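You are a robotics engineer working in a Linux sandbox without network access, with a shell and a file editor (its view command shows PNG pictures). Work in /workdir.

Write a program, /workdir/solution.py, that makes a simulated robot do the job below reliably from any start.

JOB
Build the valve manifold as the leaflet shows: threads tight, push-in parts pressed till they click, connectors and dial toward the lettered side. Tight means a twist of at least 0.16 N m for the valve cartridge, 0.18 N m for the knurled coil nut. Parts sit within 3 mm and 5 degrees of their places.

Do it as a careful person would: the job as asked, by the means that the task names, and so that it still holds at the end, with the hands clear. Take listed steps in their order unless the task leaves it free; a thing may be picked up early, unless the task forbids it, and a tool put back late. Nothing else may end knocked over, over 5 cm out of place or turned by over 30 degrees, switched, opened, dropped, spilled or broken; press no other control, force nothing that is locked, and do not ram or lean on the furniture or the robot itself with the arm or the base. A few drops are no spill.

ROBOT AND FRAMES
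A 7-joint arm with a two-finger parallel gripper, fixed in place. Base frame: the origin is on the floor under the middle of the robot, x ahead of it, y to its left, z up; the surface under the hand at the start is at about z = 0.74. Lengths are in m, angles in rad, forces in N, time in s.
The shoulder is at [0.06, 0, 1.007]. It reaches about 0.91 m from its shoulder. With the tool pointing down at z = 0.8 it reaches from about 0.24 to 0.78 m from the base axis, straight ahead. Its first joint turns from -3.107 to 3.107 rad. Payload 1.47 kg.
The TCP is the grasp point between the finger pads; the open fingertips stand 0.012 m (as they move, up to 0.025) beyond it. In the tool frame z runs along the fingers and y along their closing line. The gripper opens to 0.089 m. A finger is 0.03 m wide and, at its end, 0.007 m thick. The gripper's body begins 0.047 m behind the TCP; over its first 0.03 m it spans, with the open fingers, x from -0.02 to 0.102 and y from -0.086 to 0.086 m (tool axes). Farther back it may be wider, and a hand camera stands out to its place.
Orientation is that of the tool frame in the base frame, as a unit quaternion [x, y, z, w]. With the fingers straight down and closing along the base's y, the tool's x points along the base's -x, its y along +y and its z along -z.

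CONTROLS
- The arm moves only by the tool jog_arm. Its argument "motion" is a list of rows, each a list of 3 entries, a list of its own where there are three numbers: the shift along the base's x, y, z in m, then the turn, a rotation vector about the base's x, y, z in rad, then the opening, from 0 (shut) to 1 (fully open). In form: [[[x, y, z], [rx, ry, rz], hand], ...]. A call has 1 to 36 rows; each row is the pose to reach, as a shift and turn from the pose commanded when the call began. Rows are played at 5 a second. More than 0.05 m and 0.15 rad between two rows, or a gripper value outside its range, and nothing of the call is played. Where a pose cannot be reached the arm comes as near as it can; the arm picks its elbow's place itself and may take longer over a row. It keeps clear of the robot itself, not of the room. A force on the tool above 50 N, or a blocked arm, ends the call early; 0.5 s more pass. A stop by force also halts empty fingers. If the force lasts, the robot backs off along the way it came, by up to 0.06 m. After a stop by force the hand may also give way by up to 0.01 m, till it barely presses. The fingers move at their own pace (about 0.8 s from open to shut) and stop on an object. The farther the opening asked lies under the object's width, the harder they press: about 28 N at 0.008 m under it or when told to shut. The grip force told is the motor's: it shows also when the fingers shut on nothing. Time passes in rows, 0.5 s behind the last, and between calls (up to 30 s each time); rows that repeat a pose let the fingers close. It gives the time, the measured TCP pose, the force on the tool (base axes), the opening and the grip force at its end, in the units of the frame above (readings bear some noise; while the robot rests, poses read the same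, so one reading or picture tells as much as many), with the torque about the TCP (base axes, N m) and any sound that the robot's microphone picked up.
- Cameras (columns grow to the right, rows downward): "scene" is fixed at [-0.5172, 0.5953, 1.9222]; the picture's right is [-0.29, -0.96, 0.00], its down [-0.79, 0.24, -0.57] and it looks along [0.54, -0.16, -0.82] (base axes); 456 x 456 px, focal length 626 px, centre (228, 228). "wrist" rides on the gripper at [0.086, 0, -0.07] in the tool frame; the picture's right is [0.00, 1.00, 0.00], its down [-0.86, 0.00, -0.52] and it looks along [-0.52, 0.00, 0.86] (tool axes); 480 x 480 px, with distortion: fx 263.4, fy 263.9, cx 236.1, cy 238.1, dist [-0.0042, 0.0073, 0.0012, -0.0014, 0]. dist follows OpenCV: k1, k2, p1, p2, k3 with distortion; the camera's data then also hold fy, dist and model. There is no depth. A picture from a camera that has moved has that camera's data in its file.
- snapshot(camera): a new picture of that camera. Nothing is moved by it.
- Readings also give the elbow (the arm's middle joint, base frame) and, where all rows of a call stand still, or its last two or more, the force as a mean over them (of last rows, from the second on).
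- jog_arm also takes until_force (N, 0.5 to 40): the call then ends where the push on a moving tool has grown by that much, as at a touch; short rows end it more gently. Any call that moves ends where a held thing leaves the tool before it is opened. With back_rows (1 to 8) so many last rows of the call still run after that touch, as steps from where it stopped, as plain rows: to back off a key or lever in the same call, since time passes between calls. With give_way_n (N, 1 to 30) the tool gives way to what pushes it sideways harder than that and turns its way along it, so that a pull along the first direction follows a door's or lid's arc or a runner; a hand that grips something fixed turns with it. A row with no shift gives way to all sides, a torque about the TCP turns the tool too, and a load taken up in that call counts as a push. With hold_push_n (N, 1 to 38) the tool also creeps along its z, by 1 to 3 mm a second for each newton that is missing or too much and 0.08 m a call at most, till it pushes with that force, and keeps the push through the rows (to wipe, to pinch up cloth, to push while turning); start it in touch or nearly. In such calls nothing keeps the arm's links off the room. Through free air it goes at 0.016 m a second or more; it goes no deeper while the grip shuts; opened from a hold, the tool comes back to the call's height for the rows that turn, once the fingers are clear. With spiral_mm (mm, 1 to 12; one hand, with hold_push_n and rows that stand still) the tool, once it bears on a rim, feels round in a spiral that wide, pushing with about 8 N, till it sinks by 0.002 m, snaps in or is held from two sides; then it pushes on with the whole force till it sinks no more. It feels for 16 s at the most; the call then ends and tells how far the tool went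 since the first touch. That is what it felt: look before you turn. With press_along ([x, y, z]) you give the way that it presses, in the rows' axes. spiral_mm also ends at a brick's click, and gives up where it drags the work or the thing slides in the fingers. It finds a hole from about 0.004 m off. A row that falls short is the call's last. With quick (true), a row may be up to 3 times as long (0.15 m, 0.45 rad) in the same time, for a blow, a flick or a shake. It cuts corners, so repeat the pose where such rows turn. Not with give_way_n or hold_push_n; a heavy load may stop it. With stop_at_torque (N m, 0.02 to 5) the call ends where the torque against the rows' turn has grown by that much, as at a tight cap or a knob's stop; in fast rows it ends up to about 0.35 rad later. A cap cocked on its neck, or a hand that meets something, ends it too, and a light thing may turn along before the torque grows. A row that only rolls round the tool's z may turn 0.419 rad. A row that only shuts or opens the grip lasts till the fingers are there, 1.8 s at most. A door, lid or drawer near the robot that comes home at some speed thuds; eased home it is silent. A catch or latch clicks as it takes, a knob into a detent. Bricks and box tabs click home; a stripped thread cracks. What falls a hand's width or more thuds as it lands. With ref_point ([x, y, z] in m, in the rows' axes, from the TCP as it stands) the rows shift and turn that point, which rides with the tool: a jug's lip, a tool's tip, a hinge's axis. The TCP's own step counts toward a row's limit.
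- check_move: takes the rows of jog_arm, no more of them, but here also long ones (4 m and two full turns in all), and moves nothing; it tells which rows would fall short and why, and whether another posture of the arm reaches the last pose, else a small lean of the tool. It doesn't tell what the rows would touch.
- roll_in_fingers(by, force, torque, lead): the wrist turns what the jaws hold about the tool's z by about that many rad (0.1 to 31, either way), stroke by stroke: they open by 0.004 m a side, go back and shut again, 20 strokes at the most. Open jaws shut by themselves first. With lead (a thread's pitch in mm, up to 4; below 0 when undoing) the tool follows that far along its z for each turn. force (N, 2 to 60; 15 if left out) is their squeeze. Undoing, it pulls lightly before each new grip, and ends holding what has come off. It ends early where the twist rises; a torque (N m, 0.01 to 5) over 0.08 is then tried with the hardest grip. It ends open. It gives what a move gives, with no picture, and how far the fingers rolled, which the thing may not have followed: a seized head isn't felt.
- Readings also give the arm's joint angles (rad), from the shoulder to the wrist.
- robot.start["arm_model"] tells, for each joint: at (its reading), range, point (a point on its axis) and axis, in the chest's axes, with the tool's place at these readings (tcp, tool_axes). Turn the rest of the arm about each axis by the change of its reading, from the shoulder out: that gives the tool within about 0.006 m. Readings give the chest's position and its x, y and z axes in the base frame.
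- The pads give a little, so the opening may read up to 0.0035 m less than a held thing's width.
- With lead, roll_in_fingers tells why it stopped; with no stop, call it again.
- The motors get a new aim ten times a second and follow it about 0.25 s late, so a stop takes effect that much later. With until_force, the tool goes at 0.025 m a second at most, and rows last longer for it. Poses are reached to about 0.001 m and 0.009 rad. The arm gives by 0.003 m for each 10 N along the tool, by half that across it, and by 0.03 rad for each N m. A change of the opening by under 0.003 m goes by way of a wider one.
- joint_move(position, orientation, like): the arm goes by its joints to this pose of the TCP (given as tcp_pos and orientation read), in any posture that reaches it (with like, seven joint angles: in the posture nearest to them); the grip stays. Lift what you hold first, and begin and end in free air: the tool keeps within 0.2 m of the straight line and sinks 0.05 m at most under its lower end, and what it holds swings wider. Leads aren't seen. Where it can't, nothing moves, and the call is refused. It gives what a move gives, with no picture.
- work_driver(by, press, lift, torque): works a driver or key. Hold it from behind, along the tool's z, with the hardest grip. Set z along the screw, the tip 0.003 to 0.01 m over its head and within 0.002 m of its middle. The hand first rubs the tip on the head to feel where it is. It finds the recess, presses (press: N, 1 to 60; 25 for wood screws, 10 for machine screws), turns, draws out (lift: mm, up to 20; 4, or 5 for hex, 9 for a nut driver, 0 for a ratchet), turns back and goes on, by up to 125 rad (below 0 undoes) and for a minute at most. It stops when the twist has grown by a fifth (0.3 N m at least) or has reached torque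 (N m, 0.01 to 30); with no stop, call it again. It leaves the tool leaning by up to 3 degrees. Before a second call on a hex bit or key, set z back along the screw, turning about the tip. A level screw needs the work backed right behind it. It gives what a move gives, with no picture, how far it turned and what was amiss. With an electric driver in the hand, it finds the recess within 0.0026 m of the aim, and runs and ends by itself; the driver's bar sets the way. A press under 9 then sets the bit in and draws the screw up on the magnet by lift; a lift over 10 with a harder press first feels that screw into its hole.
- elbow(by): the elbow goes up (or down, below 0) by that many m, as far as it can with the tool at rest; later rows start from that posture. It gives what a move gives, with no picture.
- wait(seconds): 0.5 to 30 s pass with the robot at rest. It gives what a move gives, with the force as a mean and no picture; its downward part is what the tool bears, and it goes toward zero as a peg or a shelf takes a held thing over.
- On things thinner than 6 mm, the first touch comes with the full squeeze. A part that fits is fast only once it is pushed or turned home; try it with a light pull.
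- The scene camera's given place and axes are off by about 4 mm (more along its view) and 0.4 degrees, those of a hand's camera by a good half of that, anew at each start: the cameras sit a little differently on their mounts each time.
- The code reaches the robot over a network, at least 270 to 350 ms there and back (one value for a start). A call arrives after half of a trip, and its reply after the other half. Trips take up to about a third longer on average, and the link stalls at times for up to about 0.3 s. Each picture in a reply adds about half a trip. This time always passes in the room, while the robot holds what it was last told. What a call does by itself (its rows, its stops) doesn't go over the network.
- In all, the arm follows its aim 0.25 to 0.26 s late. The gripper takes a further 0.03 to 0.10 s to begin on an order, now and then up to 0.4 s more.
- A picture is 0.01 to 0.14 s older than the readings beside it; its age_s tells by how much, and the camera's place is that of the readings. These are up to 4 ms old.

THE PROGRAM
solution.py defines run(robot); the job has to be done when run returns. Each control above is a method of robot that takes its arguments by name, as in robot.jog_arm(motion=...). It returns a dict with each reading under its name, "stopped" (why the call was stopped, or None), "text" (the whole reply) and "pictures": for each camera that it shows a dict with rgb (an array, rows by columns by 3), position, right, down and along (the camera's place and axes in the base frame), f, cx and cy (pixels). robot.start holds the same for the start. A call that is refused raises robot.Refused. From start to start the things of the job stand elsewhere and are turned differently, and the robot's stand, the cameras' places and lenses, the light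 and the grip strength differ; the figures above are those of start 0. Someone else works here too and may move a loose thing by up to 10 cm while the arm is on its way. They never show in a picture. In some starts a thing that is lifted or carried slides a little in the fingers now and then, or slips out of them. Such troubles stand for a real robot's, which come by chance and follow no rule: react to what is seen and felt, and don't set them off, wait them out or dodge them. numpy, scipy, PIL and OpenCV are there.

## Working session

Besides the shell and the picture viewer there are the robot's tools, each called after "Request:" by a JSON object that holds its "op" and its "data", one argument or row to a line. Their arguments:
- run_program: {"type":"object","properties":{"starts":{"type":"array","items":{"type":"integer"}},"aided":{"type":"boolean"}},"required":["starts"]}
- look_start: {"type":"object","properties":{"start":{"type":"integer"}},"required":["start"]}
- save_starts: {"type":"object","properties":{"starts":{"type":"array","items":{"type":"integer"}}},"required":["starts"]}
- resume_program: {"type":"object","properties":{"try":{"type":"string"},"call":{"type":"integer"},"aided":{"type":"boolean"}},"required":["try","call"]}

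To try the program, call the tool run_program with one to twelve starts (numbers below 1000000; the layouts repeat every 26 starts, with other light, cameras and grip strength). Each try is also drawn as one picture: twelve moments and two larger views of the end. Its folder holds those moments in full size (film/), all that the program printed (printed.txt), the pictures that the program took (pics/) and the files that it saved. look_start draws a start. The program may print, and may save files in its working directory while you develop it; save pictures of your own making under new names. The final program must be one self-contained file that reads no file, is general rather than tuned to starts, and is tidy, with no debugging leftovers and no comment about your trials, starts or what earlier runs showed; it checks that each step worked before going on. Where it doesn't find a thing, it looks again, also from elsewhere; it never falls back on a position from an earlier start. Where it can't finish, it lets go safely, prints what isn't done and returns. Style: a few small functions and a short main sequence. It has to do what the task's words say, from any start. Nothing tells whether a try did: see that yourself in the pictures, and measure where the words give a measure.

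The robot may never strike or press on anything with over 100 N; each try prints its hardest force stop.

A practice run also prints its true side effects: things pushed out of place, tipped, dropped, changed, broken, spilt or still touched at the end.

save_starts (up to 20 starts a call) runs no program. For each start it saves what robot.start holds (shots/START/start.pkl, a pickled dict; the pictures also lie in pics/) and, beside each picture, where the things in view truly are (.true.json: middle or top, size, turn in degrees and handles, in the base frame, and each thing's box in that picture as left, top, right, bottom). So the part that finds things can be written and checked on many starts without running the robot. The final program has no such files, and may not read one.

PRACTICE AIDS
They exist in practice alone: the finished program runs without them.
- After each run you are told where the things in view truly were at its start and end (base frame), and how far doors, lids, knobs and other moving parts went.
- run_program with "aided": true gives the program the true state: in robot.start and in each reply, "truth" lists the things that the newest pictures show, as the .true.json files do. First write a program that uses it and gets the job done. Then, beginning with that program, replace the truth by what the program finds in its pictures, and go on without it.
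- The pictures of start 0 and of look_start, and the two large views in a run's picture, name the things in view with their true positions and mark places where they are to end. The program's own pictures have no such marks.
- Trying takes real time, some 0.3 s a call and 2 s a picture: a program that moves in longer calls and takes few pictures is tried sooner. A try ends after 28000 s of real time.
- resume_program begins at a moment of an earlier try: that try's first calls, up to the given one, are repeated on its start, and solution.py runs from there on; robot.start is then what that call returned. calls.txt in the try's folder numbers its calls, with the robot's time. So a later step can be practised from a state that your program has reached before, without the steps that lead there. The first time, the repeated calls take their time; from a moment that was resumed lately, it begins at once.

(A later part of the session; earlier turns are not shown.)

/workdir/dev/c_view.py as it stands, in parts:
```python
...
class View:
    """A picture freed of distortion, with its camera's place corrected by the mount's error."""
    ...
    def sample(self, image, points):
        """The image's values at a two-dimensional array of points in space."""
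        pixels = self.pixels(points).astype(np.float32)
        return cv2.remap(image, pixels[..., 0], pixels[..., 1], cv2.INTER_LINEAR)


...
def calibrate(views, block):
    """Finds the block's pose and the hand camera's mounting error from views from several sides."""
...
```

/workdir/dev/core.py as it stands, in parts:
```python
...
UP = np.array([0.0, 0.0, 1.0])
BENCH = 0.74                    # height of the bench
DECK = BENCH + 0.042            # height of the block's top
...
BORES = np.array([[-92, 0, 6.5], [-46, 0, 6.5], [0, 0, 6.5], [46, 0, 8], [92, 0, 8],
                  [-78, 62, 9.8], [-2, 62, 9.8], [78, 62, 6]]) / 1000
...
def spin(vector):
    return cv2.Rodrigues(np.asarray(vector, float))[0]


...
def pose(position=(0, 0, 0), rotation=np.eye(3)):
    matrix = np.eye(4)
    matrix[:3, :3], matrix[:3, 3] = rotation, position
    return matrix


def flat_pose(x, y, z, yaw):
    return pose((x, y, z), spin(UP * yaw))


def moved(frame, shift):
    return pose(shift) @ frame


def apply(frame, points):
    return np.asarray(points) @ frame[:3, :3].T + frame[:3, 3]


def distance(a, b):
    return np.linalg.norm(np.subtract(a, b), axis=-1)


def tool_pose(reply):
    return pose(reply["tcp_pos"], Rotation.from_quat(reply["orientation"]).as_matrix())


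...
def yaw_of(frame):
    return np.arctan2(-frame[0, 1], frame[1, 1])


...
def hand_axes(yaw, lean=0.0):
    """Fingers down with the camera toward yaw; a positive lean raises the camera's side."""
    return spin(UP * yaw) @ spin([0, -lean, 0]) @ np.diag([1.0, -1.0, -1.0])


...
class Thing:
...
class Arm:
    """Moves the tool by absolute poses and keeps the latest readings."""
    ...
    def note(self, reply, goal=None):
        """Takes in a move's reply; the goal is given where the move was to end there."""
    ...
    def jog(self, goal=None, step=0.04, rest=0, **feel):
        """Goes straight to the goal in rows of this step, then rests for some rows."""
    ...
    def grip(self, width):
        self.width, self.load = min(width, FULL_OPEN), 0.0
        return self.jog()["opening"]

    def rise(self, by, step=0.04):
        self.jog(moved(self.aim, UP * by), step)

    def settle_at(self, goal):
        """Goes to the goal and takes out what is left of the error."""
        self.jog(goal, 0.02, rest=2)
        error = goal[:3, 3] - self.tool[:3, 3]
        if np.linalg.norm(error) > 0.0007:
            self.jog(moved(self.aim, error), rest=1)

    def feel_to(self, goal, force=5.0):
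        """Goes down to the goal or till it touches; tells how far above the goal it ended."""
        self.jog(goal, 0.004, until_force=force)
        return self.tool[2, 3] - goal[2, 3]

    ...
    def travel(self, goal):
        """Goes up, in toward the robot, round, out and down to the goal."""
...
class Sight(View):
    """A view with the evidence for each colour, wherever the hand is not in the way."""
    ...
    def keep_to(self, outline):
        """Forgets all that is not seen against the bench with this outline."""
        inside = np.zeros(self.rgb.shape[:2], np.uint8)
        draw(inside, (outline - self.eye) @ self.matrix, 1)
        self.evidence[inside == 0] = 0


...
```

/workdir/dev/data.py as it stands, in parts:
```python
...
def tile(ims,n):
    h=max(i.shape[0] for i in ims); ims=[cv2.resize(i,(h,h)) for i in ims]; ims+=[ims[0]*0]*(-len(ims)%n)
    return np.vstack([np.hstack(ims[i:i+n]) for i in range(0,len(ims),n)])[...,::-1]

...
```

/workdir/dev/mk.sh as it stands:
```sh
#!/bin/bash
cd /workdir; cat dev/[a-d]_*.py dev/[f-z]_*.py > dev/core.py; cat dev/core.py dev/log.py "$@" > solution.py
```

```bash
cd /workdir; cat > dev/rec.py <<'E'
exec(open('/workdir/dev/core.py').read()); exec(open('/workdir/dev/data.py').read())
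import sys,types
def load(run):
    d=pickle.load(open(f'runs/{run}/rec.pkl','rb')); files=sorted(glob.glob(f'runs/{run}/pics/*.png'),key=lambda f:int(os.path.basename(f).split('_')[0]))[2:]
    for r,f in zip(d['rec'],files): r['file']=f
    return d
def pic(r): return dict(r['pic'],rgb=cv2.imread(r['file'])[...,::-1].copy())
def sight(d,r,keep=True):
    s=Sight(pic(r),r['reply'],d['mount'])
    if keep: s.keep_to(d['outline'])
    return s
E
cat > dev/t16.py <<'E'
exec(open('/workdir/dev/rec.py').read())
for run in sys.argv[1:]:
    d=load(run); print(run,len(d['rec']),d['rec'][-1]['file'],d['rec'][-1]['n']); last={}
    for r in d['rec']:
        if not r['truth']: continue
        if r['who']=='look<fit':
            k=r['step'][0]; t=tool_pose(r['reply']); th=Thing(k,t@np.linalg.inv(r['hold']))
            c=[u for u in r['truth'] if u['name'].endswith(k)]
            if c:
                u=min(c,key=lambda u:distance(u['centre'],th.middle)); print('   hand',k,(1000*(u['centre']-th.middle)@t[:3,:3]).round(0),u['tilt'],end=';')
        cur=[(u['name'].split()[-1][:4],u['centre'][:2],u['yaw']) for u in r['truth'] if u['name'].split()[-1] in('block','coil','cartridge') and (u['name'].endswith('block') or .8<u['centre'][2]<.816)]
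        if cur!=last.get(0): print('\n',r['n'],r['step'],cur,end=''); last[0]=cur
    print()
E
python dev/t16.py 015_start13 015_start4 | cut -c1-330; grep -h PROUD runs/015*/log.txt | tr '\n' ' '; grep -B4 -A2 "#273 " runs/015_start18/log.txt | cut -c1-300; grep -h "roll<" runs/015*/log.txt | cut -c1-14,95-330
```

```text
015_start13 99 runs/015_start13/pics/710_wrist.png 660

 1 None []   hand strainer [-1.  0. -1.] 0;   hand strainer [ 0. -1. -0.] 1;   hand cartridge [-0. -0.  0.] 1;
 122 ('cartridge', 6) [('cart', [0.563, 0.158], -105.0)]   hand cartridge [-0.  0. -0.] 0;
 180 ('poppet', 3) [('cart', [0.563, 0.158], -105.0), ('cart', [0.563, 0.082], 14.0)]   hand poppet [-0. -0. -1.] 0;   hand poppet [-1. -1.  0.] 0;
 232 ('bung', 3) [('cart', [0.563, 0.158], -105.0), ('cart', [0.562, 0.082], 14.0)]   hand bung [-0.  0. -0.] 0;   hand bung [0. 0. 0.] 0;   hand stopper [120. -52.  74.] 90;   hand stopper [ 0. -0. -0.] 1;   hand stopper [-1. -0.  0.] 1;   hand coil [ 1. -0. -0.] 0;
 477 ('coil', 5) [('coil', [0.548, 0.158], -91.0), ('cart', [0.563, 0.158], -105.0), ('cart', [0.562, 0.082], 14.0)]   hand coil [-1. -0. -1.] 0;
 507 ('coil', 6) [('coil', [0.548, 0.158], -91.0), ('coil', [0.547, 0.081], -90.0), ('cart', [0.563, 0.158], -105.0), ('cart', [0.562, 0.082], 14.0)]
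 518 ('coil', 6) [('coil', [0.548, 0.158], -91.0), ('coil', [0.548, 0.081], -88.0), ('cart', [0.563, 0.158], -105.0), ('cart', [0.562, 0.082], 14.0)]   hand nut [ 0. -0.  0.] 0;
 554 ('nut', 6) [('coil', [0.548, 0.157], -87.0), ('coil', [0.548, 0.081], -88.0), ('cart', [0.563, 0.158], -102.0), ('cart', [0.562, 0.082], 14.0)]   hand nut [-1. -0. -0.] 1;
 584 ('connector', 5) [('coil', [0.548, 0.157], -87.0), ('coil', [0.548, 0.08], -85.0), ('cart', [0.563, 0.158], -102.0), ('cart', [0.562, 0.082], 17.0)]   hand connector [ 0.  0. -1.] 0;
 610 ('connector', 6) [('coil', [0.548, 0.157], -88.0), ('coil', [0.548, 0.08], -85.0), ('cart', [0.563, 0.158], -102.0), ('cart', [0.562, 0.082], 17.0)]   hand connector [ 0.  0. -0.] 0;
015_start4 70 runs/015_start4/pics/487_wrist.png 442

 1 None []   hand strainer [-1. -1.  0.] 0;   hand strainer [-0. -1.  0.] 0;   hand cartridge [-0.  0. -0.] 0;
 116 ('cartridge', 6) [('cart', [0.513, 0.108], -165.0)]   hand cartridge [-0. -0.  0.] 0;
 173 ('poppet', 3) [('cart', [0.511, 0.031], 0.0), ('cart', [0.512, 0.107], -165.0)]   hand poppet [1. 0. 0.] 0;   hand poppet [0. 0. 0.] 0;   hand bung [ 0. -0.  0.] 0;   hand bung [-1.  0. -1.] 1;   hand stopper [ 175. -122.   75.] 0;
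 331 ('stopper', 1) [('cart', [0.511, 0.031], 0.0), ('cart', [0.511, 0.107], -165.0)]   hand stopper [-0.  0. -0.] 1;   hand stopper [ 0. -0. -1.] 0;   hand stopper [0. 0. 0.] 0;
 425 ('stopper', 1) [('cart', [0.511, 0.031], 0.0), ('cart', [0.512, 0.107], -165.0)]   hand stopper [-1. -0.  0.] 1;
PROUD 1.5 PROUD 1.4 PROUD 1.3 PROUD -0.3 PROUD -0.3 PROUD 1.3 PROUD 1.4 PROUD 1.5 PROUD 1.2 PROUD 1.4 PROUD 1.2 PROUD 1.4 PROUD -0.2   #269 picture look<fit
  #270  690.2 jog<settle_at<fit [0.4535, -0.0119, 0.8313] e 0.7 -0.4 1.6 r 2 -0 0 F [0.2, -0.02, -0.31] T [-0.01, 0.02, 0.02] w 0.0135 27.6  
  #271  691.4 jog<settle_at<fit [0.4522, -0.0111, 0.8287] e 0.1 -0.1 0.6 r 2 -0 0 F [0.5, 0.0, -0.4] T [0.0, 0.0, -0.01] w 0.0135 28.0  
  #272  693.4 jog<feel_to<feel_in<fit [0.4524, -0.011, 0.8139] e 0.3 0.0 5.7 r 2 -0 0 F [0.2, -0.5, 0.8] T [0.02, 0.01, -0.01] w 0.0135 27.9 stopped in row 5: the force on the tool changed by as much as was asked 
  #273  711.2 jog<feel_in<fit [0.4457, -0.0098, 0.8072] e 0.0 0.0 0.0 r 0 0 0 F [-0.16, -0.4, 7.18] T [-0.33, 0.04, -0.1] w 0.0135 27.9  {'the tool went since the first touch': [-0.0065, 0.0014, 0.0001]}
  #274  713.3 jog<grip<let_go<drop_in [0.4456, -0.0098, 0.8072] e -0.1 0.0 0.0 r 0 0 0 F [-0.39, -0.09, 0.07] T [-0.02, 0.03, 0.01] w 0.0283 0.1  
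  #275  714.7 jog<drop_in<fit [0.4526, -0.0074, 0.807] e 0.5 3.6 -2.2 r 4 2 2 F [-3.39, -1.05, 5.24] T [-0.09, 0.02, -0.09] w 0.0283 0.2  
  #106  296.5  -0.2] T [-0.03, 0.0, -0.02] w 0.0402 0.1 the twist at the wrist rose to the torque asked for {'fingers rolled': 18.169, 'strokes': 8}
  #113  318.6 , -0.21] T [0.02, -0.02, 0.01] w 0.0407 0.1 the twist at the wrist rose to the torque asked for {'fingers rolled': 0.0, 'strokes': 2}
  #172  499.6 5, -0.02] T [0.02, -0.01, 0.02] w 0.0406 0.1 the twist at the wrist rose to the torque asked for {'fingers rolled': 18.343, 'strokes': 8}
  #543 1263.3  0.1] T [-0.02, 0.02, 0.01] w 0.0421 0.0  {'fingers rolled': 18.5, 'strokes': 7}
  #545 1332.0 7, 0.04] T [-0.02, 0.01, 0.0] w 0.0425 0.1 the twist at the wrist rose to the torque asked for {'fingers rolled': 13.945, 'strokes': 7}
  #574 1440.8 , -0.07] T [0.0, 0.0, 0.0] w 0.0415 0.1  {'fingers rolled': 18.675, 'strokes': 7}
  #576 1507.9 , 0.05] T [-0.01, 0.03, -0.01] w 0.0412 0.0 the twist at the wrist rose to the torque asked for {'fingers rolled': 13.509, 'strokes': 7}
  #110  280.0 4, -0.19] T [0.01, 0.01, 0.02] w 0.0394 0.0  {'fingers rolled': 18.5, 'strokes': 7}
  #112  301.5  0.04] T [-0.03, -0.01, -0.02] w 0.0403 0.0 the twist at the wrist rose to the torque asked for {'fingers rolled': 0.192, 'strokes': 2}
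  #192  508.6  0.11] T [0.01, -0.02, -0.01] w 0.0404 0.1  {'fingers rolled': 18.5, 'strokes': 7}
  #194  530.1 4, 0.19] T [0.0, 0.04, 0.0] w 0.0395 0.1 the twist at the wrist rose to the torque asked for {'fingers rolled': 0.192, 'strokes': 2}
  #128  342.8 19, 0.23] T [0.02, 0.0, -0.01] w 0.04 0.1 the twist at the wrist rose to the torque asked for {'fingers rolled': 18.343, 'strokes': 8}
  #135  364.8 3, 0.12] T [0.02, 0.01, 0.0] w 0.0406 0.2 the twist at the wrist rose to the torque asked for {'fingers rolled': 0.0, 'strokes': 2}
  #211  576.0 , 0.01] T [0.0, -0.02, 0.01] w 0.039 0.0  {'fingers rolled': 18.326, 'strokes': 7}
  #213  598.0 , -0.05] T [0.01, -0.02, -0.01] w 0.0404 0.1 the twist at the wrist rose to the torque asked for {'fingers rolled': 0.367, 'strokes': 2}
  #105  259.4 2, -0.49] T [0.0, 0.01, 0.04] w 0.0394 0.1  {'fingers rolled': 18.5, 'strokes': 7}
  #107  280.9  0.07] T [0.02, -0.01, 0.03] w 0.0404 0.1 the twist at the wrist rose to the torque asked for {'fingers rolled': 0.192, 'strokes': 2}
  #164  466.1 8, 0.03] T [0.04, 0.01, -0.01] w 0.0404 0.0 the twist at the wrist rose to the torque asked for {'fingers rolled': 18.169, 'strokes': 8}
```

```bash
cd /workdir; sed -n 1,28p runs/014_start4/printed.txt | cut -c1-170; grep -A16 "FIT coil 6" -n runs/015_start13/log.txt | head -0; awk '/#50[3-9] |#51[0-9] /' runs/015_start13/log.txt | cut -c1-200;  awk '/#54[0-9] /' runs/015_start13/log.txt | cut -c1-260; python - <<'E'
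import json,glob
for run in ('012','013','014'):
    for f in sorted(glob.glob(f'/workdir/runs/{run}_start4/pics/*.true.json'))[-30:]:
        d=json.load(open(f)); d=d if isinstance(d,list) else d['things']
        print(run,f[-19:-10],[(t['name'].split()[-1][:4],t['yaw']) for t in d if t['centre'][2]>.8 and t['name'].split()[-1] in('coil','cartridge','nut')])
E
```

```text
   659.7 jog [0.5126, 0.0317, 0.9027] e -0.9 -0.1 0.2 r 2 -2 0 F [0.1, 0.1, 0.0] T [0.0, 0.03, -0.02] w 0.0405 0.1  
   661.5 jog<exact [0.5123, 0.032, 0.8625] e -1.2 0.2 0.0 r 2 0 0 F [0.17, -0.22, -0.16] T [0.01, 0.01, 0.02] w 0.0405 0.0  
   662.7 jog<exact [0.5142, 0.0317, 0.8625] e -0.5 0.1 0.0 r 2 0 0 F [0.9, -0.2, -0.3] T [-0.02, -0.03, -0.02] w 0.0405 0.1  
   664.9 jog [0.5142, 0.032, 0.8626] e -0.5 0.4 0.1 r 2 2 0 F [-0.72, 0.68, 0.55] T [0.04, 0.06, -0.02] w 0.0271 22.7  
   666.1 jog [0.5142, 0.032, 0.8626] e -0.5 0.4 0.1 r -0 4 -5 F [-3.1, 2.4, 2.6] T [0.01, 0.03, -0.3] w 0.0271 23.0  
   667.3 jog [0.5143, 0.032, 0.8626] e -0.4 0.4 0.1 r -0 4 -8 F [-4.0, 2.5, 2.4] T [0.03, 0.02, -0.24] w 0.0271 23.1  
   668.6 jog [0.5143, 0.032, 0.8626] e -0.4 0.4 0.1 r -2 4 -11 F [-3.0, 2.8, 3.6] T [-0.06, 0.05, -0.21] w 0.0271 22.8  
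   669.8 jog [0.5144, 0.0321, 0.8626] e -0.3 0.5 0.1 r -6 4 -4 F [-3.0, 2.1, 1.9] T [-0.06, 0.01, -0.2] w 0.0271 22.8  
   671.0 jog [0.5144, 0.032, 0.8625] e -0.3 0.4 0.0 r -0 6 -7 F [-3.9, 2.4, 2.3] T [-0.1, 0.02, -0.24] w 0.0271 22.9  
   672.2 jog [0.5145, 0.0321, 0.8626] e -0.2 0.5 0.1 r -4 6 -8 F [-3.3, 2.0, 0.8] T [-0.12, 0.01, -0.15] w 0.0271 22.8  
tighten
   673.4 jog [0.5145, 0.0321, 0.8626] e -0.2 0.5 0.1 r -0 2 6 F [-3.2, 2.0, 2.7] T [0.02, 0.03, 0.22] w 0.0271 23.1  
   674.6 jog [0.5145, 0.0321, 0.8625] e -0.2 0.5 0.0 r -2 4 10 F [-2.5, 3.3, 1.0] T [-0.04, 0.02, 0.21] w 0.0271 23.3  
   675.9 jog [0.5145, 0.032, 0.8625] e -0.2 0.4 0.0 r -2 2 12 F [-2.1, 2.0, 1.3] T [0.04, 0.13, 0.22] w 0.0271 23.3  
   677.1 jog [0.5147, 0.032, 0.8625] e -0.0 0.4 0.0 r -2 4 14 F [-2.9, 1.8, 3.1] T [0.0, 0.07, 0.27] w 0.0265 23.3  
   678.3 jog [0.5147, 0.032, 0.8625] e -0.0 0.4 0.0 r -4 0 10 F [-2.7, 2.1, 1.8] T [0.03, 0.04, 0.17] w 0.0272 22.6  
   679.5 jog [0.5147, 0.032, 0.8626] e -0.0 0.4 0.1 r -2 4 10 F [-3.2, 0.9, 3.0] T [-0.01, 0.04, 0.25] w 0.0272 22.4  
   680.7 jog [0.5146, 0.032, 0.8626] e -0.1 0.4 0.1 r -4 0 8 F [-3.7, 0.4, 3.4] T [-0.04, 0.14, 0.25] w 0.0272 22.9  
   681.9 jog [0.5151, 0.0318, 0.8626] e 0.4 0.2 0.1 r 2 4 10 F [-2.7, -0.2, 2.6] T [-0.05, 0.05, 0.3] w 0.0272 22.2  
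   683.1 jog [0.5153, 0.0317, 0.8627] e 0.6 0.1 0.2 r 0 4 14 F [-0.3, -0.5, 2.6] T [-0.1, 0.04, 0.32] w 0.0277 22.7  
   684.4 jog [0.5152, 0.0317, 0.8627] e 0.5 0.1 0.2 r -1 4 13 F [0.0, 0.7, 0.5] T [0.02, 0.03, 0.29] w 0.0277 23.2  
   685.6 jog [0.5151, 0.0316, 0.8626] e 0.4 0.0 0.1 r -1 4 5 F [-0.4, -0.8, 0.0] T [-0.05, -0.04, 0.28] w 0.0277 22.9  
   686.8 jog [0.5154, 0.0315, 0.8626] e 0.7 -0.1 0.1 r -2 2 9 F [0.2, -0.5, 2.9] T [-0.02, 0.0, 0.29] w 0.028 23.6  
   688.0 jog [0.5153, 0.0314, 0.862] e 0.6 -0.2 -0.5 r -2 2 -2 F [-0.23, 0.03, 0.61] T [-0.03, -0.02, -0.01] w 0.0401 0.0  
   689.2 jog [0.5144, 0.0312, 0.9223] e -0.3 -0.4 -0.2 r -2 0 -2 F [0.1, 0.0, 0.5] T [0.01, -0.02, -0.02] w 0.0401 0.1  
FINGER
   692.1 jog [0.4771, -0.1178, 0.9222] e 0.6 0.4 -0.8 r 4 2 2 F [0.0, 0.0, 0.8] T [-0.01, 0.03, 0.01] w 0.0201 0.0  
   693.7 jog [0.4768, -0.1177, 0.803] e 0.3 0.5 0.0 r 4 2 0 F [0.9, -1.0, -0.5] T [-0.02, -0.03, 0.01] w 0.0201 0.0  
  #503 1127.4 jog<grip<let_go<turn_square [0.562, 0.0812, 0.8387] e 0.0 0.0 0.1 r 0 0 0 F [-0.24, 0.07, 0.02] T [0.02, 0.0, 0.01] w 0.0539 0.1  
  #504 1129.0 jog<travel<look<turn_square [0.5617, 0.0808, 0.9306] e -0.3 -0.4 0.3 r 1 -2 -0 F [-0.9, 0.5, 0.3] T [0.02, -0.01, 0.03] w 0.0539 0.0  
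  #505 1131.3 swing<travel<look<turn_square [0.5628, 0.0811, 0.9293] e -0.4 -0.4 -0.7 r 0 0 2 F [0.0, -0.1, 0.2] T [-0.05, 0.01, -0.01] w 0.0539 0.1  
  #506 1132.6 jog<travel<look<turn_square [0.5623, 0.0814, 0.9229] e -0.9 -0.1 -1.1 r 0 0 0 F [1.0, 0.3, -0.2] T [0.01, 0.02, 0.03] w 0.0539 0.1  
  #507 picture look<turn_square<fit
  #508 1134.6 jog<travel<turn_square<fit [0.5635, 0.0814, 0.9296] e 0.3 -0.1 -0.4 r -0 -3 0 F [-0.3, -1.0, 0.1] T [0.02, -0.02, 0.0] w 0.0539 0.0  
  #509 1136.8 swing<travel<turn_square<fit [0.5638, 0.0807, 0.9296] e -0.2 -0.0 -0.4 r 1 -2 -3 F [-0.6, 0.7, 0.1] T [0.01, 0.04, -0.01] w 0.0539 0.1  
  #510 1138.2 jog<travel<turn_square<fit [0.5643, 0.0818, 0.888] e 0.3 1.1 -0.5 r 0 0 -1 F [-0.8, 0.7, 0.4] T [0.02, 0.03, 0.01] w 0.0539 0.0  
  #511 1141.7 jog<feel_to<turn_square<fit [0.5642, 0.0812, 0.839] e 0.2 0.5 0.5 r 0 0 -1 F [-1.0, 1.3, -0.1] T [0.01, 0.0, 0.02] w 0.0539 0.1  
  #512 1143.9 jog<grip<turn_square<fit [0.5639, 0.082, 0.8391] e -0.1 1.3 0.6 r 4 1 3 F [-0.46, 1.31, -0.01] T [0.0, -0.03, 0.01] w 0.0379 27.5  
  #513 1145.4 jog<turn_square<fit [0.5639, 0.0822, 0.839] e -0.1 1.5 0.5 r 2 1 2 F [-1.75, 0.93, 2.28] T [-0.01, 0.01, -0.01] w 0.0379 27.9  
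  #514 1146.8 jog<grip<let_go<turn_square [0.565, 0.0813, 0.8379] e 1.0 0.6 -0.6 r 2 1 2 F [-0.25, -0.02, 0.42] T [0.01, -0.01, 0.02] w 0.0541 0.1  
  #515 1148.5 jog<travel<look<turn_square [0.5643, 0.0816, 0.9309] e 0.3 0.9 0.9 r 2 -1 2 F [0.7, -0.9, -0.1] T [0.0, -0.05, -0.01] w 0.0541 0.0  
  #516 1150.6 swing<travel<look<turn_square [0.5628, 0.0819, 0.9296] e -0.4 0.4 -0.4 r 0 3 0 F [0.3, -0.2, 0.4] T [-0.03, 0.01, 0.0] w 0.0541 0.0  
  #517 1151.9 jog<travel<look<turn_square [0.5628, 0.0818, 0.9233] e -0.4 0.3 -0.7 r 0 3 -1 F [0.6, 0.7, 0.4] T [0.01, -0.02, -0.01] w 0.0541 0.2  
  #518 picture look<turn_square<fit
  #519 1154.0 jog<travel<look<inspect [0.5627, 0.0819, 0.9296] e -0.5 0.4 -0.4 r 0 3 -1 F [-0.4, 0.6, 0.0] T [0.0, 0.01, -0.01] w 0.0541 0.0  
  #540 1198.1 jog<settle_at<fit [0.5635, 0.1576, 0.8804] e -0.8 -0.1 -0.8 r 0 -2 5 F [0.01, 0.17, -0.05] T [0.01, 0.0, 0.02] w 0.028 27.5  
  #541 1199.3 jog<settle_at<fit [0.5648, 0.1567, 0.8818] e -0.2 -1.2 -0.2 r 0 -2 -3 F [0.4, 0.4, -0.1] T [-0.02, -0.02, -0.03] w 0.028 27.9  
  #542 1201.3 jog<feel_to<feel_in<fit [0.5642, 0.158, 0.8689] e -0.8 0.1 7.7 r 0 0 -3 F [0.8, -0.5, 0.7] T [-0.02, 0.02, 0.0] w 0.028 27.6 stopped in row 6: the force on the tool changed by as much as was asked 
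  #543 1263.3 roll<screw_home<fit [0.563, 0.1577, 0.8649] e 0.0 0.0 0.0 r 0 0 0 F [0.01, 0.22, 0.1] T [-0.02, 0.02, 0.01] w 0.0421 0.0  {'fingers rolled': 18.5, 'strokes': 7}
  #544 1264.5 jog<screw_home<fit [0.565, 0.158, 0.8641] e -0.0 0.1 -0.6 r 1 -2 0 F [-0.4, -0.1, -1.1] T [-0.01, 0.02, -0.04] w 0.0421 0.1  
  #545 1332.0 roll<screw_home<fit [0.5631, 0.1576, 0.8614] e 0.0 0.0 0.0 r 0 0 0 F [0.09, -0.07, 0.04] T [-0.02, 0.01, 0.0] w 0.0425 0.1 the twist at the wrist rose to the torque asked for {'fingers rolled': 13.945, 'strokes': 7}
  #546 1333.3 jog<standing_proud<screw_home<fit [0.5623, 0.1587, 0.894] e -1.0 1.2 0.2 r -2 4 0 F [0.3, 0.6, 1.0] T [-0.02, -0.01, -0.03] w 0.0425 0.0  
  #547 1334.9 jog<grip<standing_proud<screw_home [0.5623, 0.1588, 0.8942] e -1.0 1.3 0.4 r -2 4 0 F [-0.21, 0.1, 0.22] T [-0.02, 0.02, 0.01] w 0.0 22.8  
  #548 1337.2 jog<feel_to<standing_proud<screw_home [0.5633, 0.158, 0.8735] e 0.0 0.5 2.7 r -2 4 0 F [-0.5, -0.4, 0.8] T [0.0, 0.0, 0.02] w 0.0 22.6 stopped in row 6: the force on the tool changed by as much as was asked 
  #549 1338.2 jog<rise<standing_proud<screw_home [0.5637, 0.1574, 0.8934] e 0.4 -0.6 -0.1 r 0 0 0 F [0.0, -0.5, 0.2] T [0.0, -0.01, 0.03] w 0.0 22.4  
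```

```bash
cd /workdir; grep -n -E " 119[0-9]\.| 120[0-9]\.| 126[0-9]\." runs/015_start13/calls.txt; head -5 runs/015_start13/calls.txt; cat > dev/e5.py <<'E'

def run(robot):
    robot.start['arm_model']=pickle.load(open('/workdir/runs/015_start13/rec.pkl','rb'))['model']
    arm=Arm(robot); arm.width=0
    block=flat_pose(.5012459,.07947842,DECK,-np.pi/2); bore=lambda i: apply(block,[*BORES[i,:2],0])
    def show(tag,i):
        r=arm.note(robot.wait(seconds=1),arm.aim)
        print(tag,'yaw %.1f'%np.degrees(yaw_of(arm.tool)),'T',r['torque'][2],'w',r['opening'],[(u['name'].split()[-1][:4],u['yaw']) for u in r['truth'] if distance(u['centre'][:2],bore(i)[:2])<.02])
    def turn(a,n,i):
        for k in range(n):
            arm.jog(arm.aim@pose(rotation=spin(UP*a)),rest=1); show('turn %.2f'%a,i)
    def roll(i,**k):
        r=arm.note(robot.roll_in_fingers(lead=1.5,**k)); arm.width=r['opening']; print(k,r['stopped'],r['fingers rolled'],r['strokes']); show('rolled',i)
    def centre(i,z): arm.jog(pose(bore(i)+UP*z,hand_axes(yaw_of(arm.aim)+np.pi)),.01,rest=1)
    robot.snapshot(camera='scene'); show('start',5)
    roll(5,by=25); centre(5,.0555+.0248+.003)
    roll(5,by=11); centre(5,.0555+.0248+.001)
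    roll(5,by=5); centre(5,.0555+.0248)
    arm.grip(0); show('grip',5); turn(.03,12,5); arm.grip(.042); show('open',5)
    roll(5,by=5,torque=.26)
    roll(5,by=5,torque=.26)
    # take coil 6 off
    arm.rise(.05); arm.grip(.054); g=pose(bore(6)+UP*(.032+.024),hand_axes(0)); arm.travel(moved(g,UP*.06)); arm.jog(g); arm.grip(0); arm.rise(.07,.01)
    g2=pose([.62,-.2,BENCH+.020+.024],hand_axes(0)); arm.travel(moved(g2,UP*.02)); arm.feel_to(g2); arm.grip(.054)
    g=pose(bore(6)+UP*(.0035+.0248),hand_axes(np.radians(14))); arm.grip(.042); arm.travel(moved(g,UP*.08)); arm.settle_at(g); robot.snapshot(camera='scene'); arm.grip(0); show('hex',6)
    turn(.015,5,6); turn(-.02,14,6); turn(.02,16,6); arm.grip(.042); show('open',6); arm.rise(.08)
E
dev/mk.sh dev/e5.py
```

```text
535:535 1190.4 s jog_arm
536:536 1192.4 s jog_arm
537:537 1194.4 s joint_move
538:538 1195.7 s jog_arm
539:539 1196.0 s snapshot
540:540 1198.1 s jog_arm
541:541 1199.3 s jog_arm
542:542 1201.3 s jog_arm
543:543 1263.3 s roll_in_fingers
544:544 1264.5 s jog_arm
1 0.3 s snapshot
2 4.8 s joint_move
3 5.1 s snapshot
4 8.8 s joint_move
5 9.1 s snapshot
```

Request:
{"op": "resume_program", "data": {
  "try": "015_start13",
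  "call": 542,
  "aided": true
}}

```text
start 13: the program ran to its end; ended at 1594 s after 138 calls; force stops 0; side effects: none; picture: runs/016_start13/film.png
truly, at the start (base frame, m): gauze strainer middle [0.657, -0.171, 0.749], turned -144.0 degrees; solenoid coil middle [0.687, 0.045, 0.76], turned -65.0 degrees; gauze strainer middle [0.392, -0.026, 0.749], turned -145.0 degrees; solenoid coil middle [0.578, -0.132, 0.76], turned 41.0 degrees; steel poppet middle [0.468, 0.221, 0.751], turned -102.0 degrees; steel poppet middle [0.44, 0.182, 0.751], turned 42.0 degrees; valve cartridge middle [0.356, 0.374, 0.778], turned -92.0 degrees; knurled coil nut middle [0.345, 0.15, 0.747], turned 122.0 degrees; coil connector middle [0.405, 0.069, 0.757], turned 123.0 degrees; valve cartridge middle [0.73, 0.388, 0.778], turned 44.0 degrees; knurled coil nut middle [0.479, -0.377, 0.747], turned -165.0 degrees; coil connector middle [0.456, -0.11, 0.757], turned 151.0 degrees; brass bung middle [0.416, 0.266, 0.752], turned -21.0 degrees; brass bung middle [0.353, 0.302, 0.752], turned 171.0 degrees; red dust stopper middle [0.528, 0.53, 0.751], turned -28.0 degrees; red dust stopper middle [0.606, 0.252, 0.75], turned 80.0 degrees
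truly, at the end (base frame, m): solenoid coil middle [0.548, 0.158, 0.814], turned -92.0 degrees; solenoid coil middle [0.606, -0.201, 0.76], turned -87.0 degrees; valve cartridge middle [0.563, 0.157, 0.804], turned 63.0 degrees; knurled coil nut middle [0.563, 0.157, 0.842], turned 38.0 degrees; coil connector middle [0.405, 0.069, 0.757], turned 123.0 degrees; valve cartridge middle [0.562, 0.081, 0.804], turned 15.0 degrees; knurled coil nut middle [0.479, -0.377, 0.747], turned -165.0 degrees; coil connector middle [0.456, -0.11, 0.757], turned 151.0 degrees; brass bung middle [0.499, 0.034, 0.784], turned -34.0 degrees; brass bung middle [0.499, -0.012, 0.784], turned 127.0 degrees; red dust stopper middle [0.5, 0.126, 0.786], turned -91.0 degrees; red dust stopper middle [0.5, 0.08, 0.785], turned -173.0 degrees; red dust stopper middle [0.501, 0.172, 0.785], turned -87.0 degrees; small pressure gauge middle [0.461, 0.559, 0.773], turned 134.0 degrees; machined manifold block middle [0.534, 0.08, 0.761], turned -91.0 degrees; leaflet middle [0.843, 0.122, 0.873], turned -89.0 degrees
[('stra', -114.0), ('cart', 15.0)]
turn 0.01 yaw -167.3 T 0.63 w 0.0263 [('stra', -114.0), ('cart', 15.0)]
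turn 0.01 yaw -168.1 T 0.75 w 0.0269 [('stra', -114.0), ('cart', 15.0)]
turn 0.01 yaw -168.7 T 0.72 w 0.0269 [('stra', -114.0), ('cart', 15.0)]
turn -0.02 yaw -168.8 T 0.39 w 0.0269 [('stra', -114.0), ('cart', 15.0)]
turn -0.02 yaw -168.0 T 0.14 w 0.0269 [('stra', -114.0), ('cart', 15.0)]
turn -0.02 yaw -166.8 T 0.17 w 0.0263 [('stra', -114.0), ('cart', 15.0)]
turn -0.02 yaw -165.9 T -0.04 w 0.0255 [('stra', -114.0), ('cart', 15.0)]
turn -0.02 yaw -164.9 T -0.21 w 0.0255 [('stra', -114.0), ('cart', 15.0)]
turn -0.02 yaw -164.0 T -0.25 w 0.0255 [('stra', -114.0), ('cart', 16.0)]
turn -0.02 yaw -163.1 T -0.28 w 0.0255 [('stra', -114.0), ('cart', 17.0)]
turn -0.02 yaw -161.8 T -0.29 w 0.0255 [('stra', -114.0), ('cart', 18.0)]
turn -0.02 yaw -160.4 T -0.3 w 0.0255 [('stra', -114.0), ('cart', 20.0)]
turn -0.02 yaw -159.4 T -0.26 w 0.0255 [('stra', -114.0), ('cart', 21.0)]
turn -0.02 yaw -158.2 T -0.26 w 0.0255 [('stra', -114.0), ('cart', 22.0)]
turn -0.02 yaw -157.2 T -0.23 w 0.0255 [('stra', -114.0), ('cart', 23.0)]
turn -0.02 yaw -156.0 T -0.26 w 0.0255 [('stra', -114.0), ('cart', 24.0)]
turn -0.02 yaw -154.5 T -0.21 w 0.0255 [('stra', -114.0), ('cart', 25.0)]
turn 0.02 yaw -154.8 T 0.22 w 0.0255 [('stra', -114.0), ('cart', 25.0)]
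turn 0.02 yaw -155.9 T 0.21 w 0.0255 [('stra', -114.0), ('cart', 24.0)]
turn 0.02 yaw -157.0 T 0.19 w 0.0255 [('stra', -114.0), ('cart', 23.0)]
turn 0.02 yaw -158.4 T 0.27 w 0.0255 [('stra', -114.0), ('cart', 22.0)]
turn 0.02 yaw -159.5 T 0.22 w 0.0255 [('stra', -114.0), ('cart', 21.0)]
turn 0.02 yaw -160.5 T 0.25 w 0.0255 [('stra', -114.0), ('cart', 20.0)]
turn 0.02 yaw -161.7 T 0.26 w 0.0255 [('stra', -114.0), ('cart', 19.0)]
turn 0.02 yaw -162.8 T 0.29 w 0.0255 [('stra', -114.0), ('cart', 18.0)]
turn 0.02 yaw -164.0 T 0.24 w 0.0255 [('stra', -114.0), ('cart', 16.0)]
turn 0.02 yaw -165.1 T 0.33 w 0.0255 [('stra', -114.0), ('cart', 15.0)]
turn 0.02 yaw -165.8 T 0.44 w 0.0255 [('stra', -114.0), ('cart', 15.0)]
turn 0.02 yaw -166.6 T 0.6 w 0.0266 [('stra', -114.0), ('cart', 15.0)]
turn 0.02 yaw -168.0 T 0.7 w 0.0267 [('stra', -114.0), ('cart', 15.0)]
turn 0.02 yaw -168.7 T 0.74 w 0.0267 [('stra', -114.0), ('cart', 15.0)]
turn 0.02 yaw -170.2 T 0.75 w 0.0274 [('stra', -114.0), ('cart', 15.0)]
turn 0.02 yaw -171.5 T 0.7 w 0.0274 [('stra', -114.0), ('cart', 15.0)]
open yaw -172.4 T -0.02 w 0.0425 [('stra', -114.0), ('cart', 15.0)]
```

```bash
cd /workdir; head -32 runs/016_start13/printed.txt | cut -c1-200
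```

```text
start yaw -165.2 T -0.01 w 0.028 [('coil', -90.0), ('stra', -132.0), ('nut', 108.0)]
{'by': 25} None 18.5 7
rolled yaw 34.8 T 0.0 w 0.0422 [('coil', -90.0), ('stra', -132.0), ('nut', 128.0)]
{'by': 11} None 10.996 5
rolled yaw 124.5 T -0.03 w 0.0422 [('coil', -90.0), ('stra', -132.0), ('nut', -141.0)]
{'by': 5} it turns too hard, or the strokes slip, at about 0.50 N m 3.299 5
rolled yaw -125.0 T 0.0 w 0.0424 [('coil', -90.0), ('stra', -132.0), ('nut', 42.0)]
grip yaw -124.9 T 0.04 w 0.0271 [('coil', -90.0), ('stra', -132.0), ('nut', 42.0)]
turn 0.03 yaw -126.1 T 0.28 w 0.0271 [('coil', -90.0), ('stra', -132.0), ('nut', 41.0)]
turn 0.03 yaw -127.8 T 0.26 w 0.0271 [('coil', -90.0), ('stra', -132.0), ('nut', 41.0)]
turn 0.03 yaw -129.7 T 0.28 w 0.0274 [('coil', -91.0), ('stra', -132.0), ('nut', 40.0)]
turn 0.03 yaw -131.3 T 0.22 w 0.0274 [('coil', -91.0), ('stra', -132.0), ('nut', 40.0)]
turn 0.03 yaw -133.2 T 0.22 w 0.0274 [('coil', -91.0), ('stra', -132.0), ('nut', 39.0)]
turn 0.03 yaw -135.0 T 0.21 w 0.0274 [('coil', -91.0), ('stra', -132.0), ('nut', 39.0)]
turn 0.03 yaw -136.7 T 0.18 w 0.0279 [('coil', -91.0), ('stra', -132.0), ('nut', 39.0)]
turn 0.03 yaw -138.4 T 0.19 w 0.0279 [('coil', -91.0), ('stra', -132.0), ('nut', 38.0)]
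turn 0.03 yaw -140.2 T 0.23 w 0.0279 [('coil', -92.0), ('stra', -132.0), ('nut', 38.0)]
turn 0.03 yaw -141.9 T 0.19 w 0.0279 [('coil', -92.0), ('stra', -132.0), ('nut', 38.0)]
turn 0.03 yaw -143.6 T 0.2 w 0.0279 [('coil', -92.0), ('stra', -132.0), ('nut', 38.0)]
turn 0.03 yaw -145.4 T 0.14 w 0.0279 [('coil', -92.0), ('stra', -132.0), ('nut', 37.0)]
open yaw -145.6 T 0.02 w 0.0421 [('coil', -92.0), ('stra', -132.0), ('nut', 37.0)]
{'by': 5, 'torque': 0.26} the twist at the wrist rose to the torque asked for 0.017 2
rolled yaw -157.3 T 0.02 w 0.0425 [('coil', -91.0), ('stra', -132.0), ('nut', 39.0)]
{'by': 5, 'torque': 0.26} the twist at the wrist rose to the torque asked for 0.017 2
rolled yaw -158.6 T 0.0 w 0.0411 [('coil', -92.0), ('stra', -132.0), ('nut', 38.0)]
hex yaw -166.0 T 0.07 w 0.0261 [('stra', -114.0), ('cart', 15.0)]
turn 0.01 yaw -166.2 T 0.53 w 0.0263 [('stra', -114.0), ('cart', 15.0)]
turn 0.01 yaw -166.4 T 0.61 w 0.0263 [('stra', -114.0), ('cart', 15.0)]
turn 0.01 yaw -167.3 T 0.63 w 0.0263 [('stra', -114.0), ('cart', 15.0)]
turn 0.01 yaw -168.1 T 0.75 w 0.0269 [('stra', -114.0), ('cart', 15.0)]
turn 0.01 yaw -168.7 T 0.72 w 0.0269 [('stra', -114.0), ('cart', 15.0)]
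turn -0.02 yaw -168.8 T 0.39 w 0.0269 [('stra', -114.0), ('cart', 15.0)]
```

```bash
cd /workdir; cat >> dev/c_view.py <<'E'


def follow_edges(view, block):
    """The block's pose by the edges of its top, seen from above its middle, and the share of them that fit."""
    corners = np.array([(-114, -20, 0), (114, -20, 0), (114, 88, 0), (-114, 88, 0)]) / 1000
    sides = np.roll(corners, -1, axis=0) - corners
    points = np.vstack([corners + share * sides for share in np.linspace(0.06, 0.94, 40)])
    normals = np.tile(np.cross(sides, UP) / np.linalg.norm(sides, axis=1)[:, None], (40, 1))
    effects = np.c_[normals[:, :2], np.cross(points, normals)[:, 2], np.ones(len(points))]     # of x, y, yaw, glare
    for reach in (0.008, 0.003, 0.002):
        offsets = np.linspace(-reach, reach, 61)
        red = view.sample(view.rgb[..., 0], apply(block, points[:, None] + normals[:, None] * offsets[:, None]))
        misses = offsets[np.gradient(cv2.GaussianBlur(red, (13, 1), 3), axis=1).argmin(1)]
        fit = least_squares(lambda values: effects @ values - misses, np.zeros(4), loss="cauchy", f_scale=reach / 8,
                            x_scale=1e-3, gtol=None)
        block = block @ flat_pose(*fit.x[:2], 0, fit.x[2])
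    return block, (np.abs(fit.fun) < 0.0006).reshape(40, 4).mean(0).min()
E
dev/mk.sh; cat > dev/t17.py <<'E'
exec(open('/workdir/dev/rec.py').read())
sets=pickle.load(open('tmp/sets.pkl','rb')); rng=np.random.default_rng(0)
for f,d,block,mount in sets:
    V=[View(r['pictures']['wrist']) for t,r,_ in d['views'] if t in('cal','survey')]
    b,m,e=calibrate(V,block); out=[]
    for off in ((0,0,0),(.004,-.003,.02),(.02,0,0)):
        q,share=follow_edges(V[1],b@flat_pose(off[0],off[1],0,off[2])); rel=np.linalg.inv(b)@q
        out.append('%5.2f %5.2f %5.2f (%.2f)'%(*(rel[:2,3]*1000),np.degrees(yaw_of(rel)),share))
    print(f[-16:-9],*out,sep=' | ')
E
python dev/t17.py
```

```text
_start1 | -0.18  0.73 -0.12 (0.78) | -0.18  0.70 -0.14 (0.72) | 22.61  0.73  0.12 (0.25)
start11 | -0.07  0.63 -0.05 (0.78) | -0.05  0.63 -0.05 (0.70) | 25.38  0.69  0.01 (0.25)
start13 |  0.19  0.94  0.11 (0.80) |  0.18  0.92  0.09 (0.80) | 25.20  0.90  0.10 (0.35)
start15 | -0.27  0.50 -0.31 (0.62) | -0.01  0.92  0.08 (0.57) | 26.33  0.57 -0.28 (0.33)
start17 |  0.08  0.87  0.09 (0.78) |  0.06  0.87  0.09 (0.82) | 24.36  0.79  0.11 (0.07)
start18 | -0.02  0.82  0.11 (0.78) | -0.02  0.83  0.12 (0.78) | 20.90  0.83  0.05 (0.28)
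_start2 | -0.06  0.40 -0.24 (0.70) | -0.07  0.42 -0.24 (0.70) | 24.66  0.49 -0.03 (0.38)
start21 | -0.13  0.95  0.04 (0.68) | -0.11  0.94  0.03 (0.68) | 25.62  1.00  0.06 (0.30)
start24 | -0.19 -0.06 -0.06 (0.12) | -0.22 -0.03 -0.10 (0.15) | 20.70  0.56  0.02 (0.28)
_start4 | -0.12  0.53 -0.11 (0.90) | -0.13  0.53 -0.12 (0.90) | 22.12  0.56  0.02 (0.33)
_start7 |  0.08  0.86  0.01 (0.70) |  0.08  0.88  0.01 (0.72) | 23.61  0.79 -0.01 (0.25)
_start9 | -0.07  0.47 -0.19 (0.45) | -0.08  0.48 -0.20 (0.47) | 25.52  0.72 -0.08 (0.12)
```

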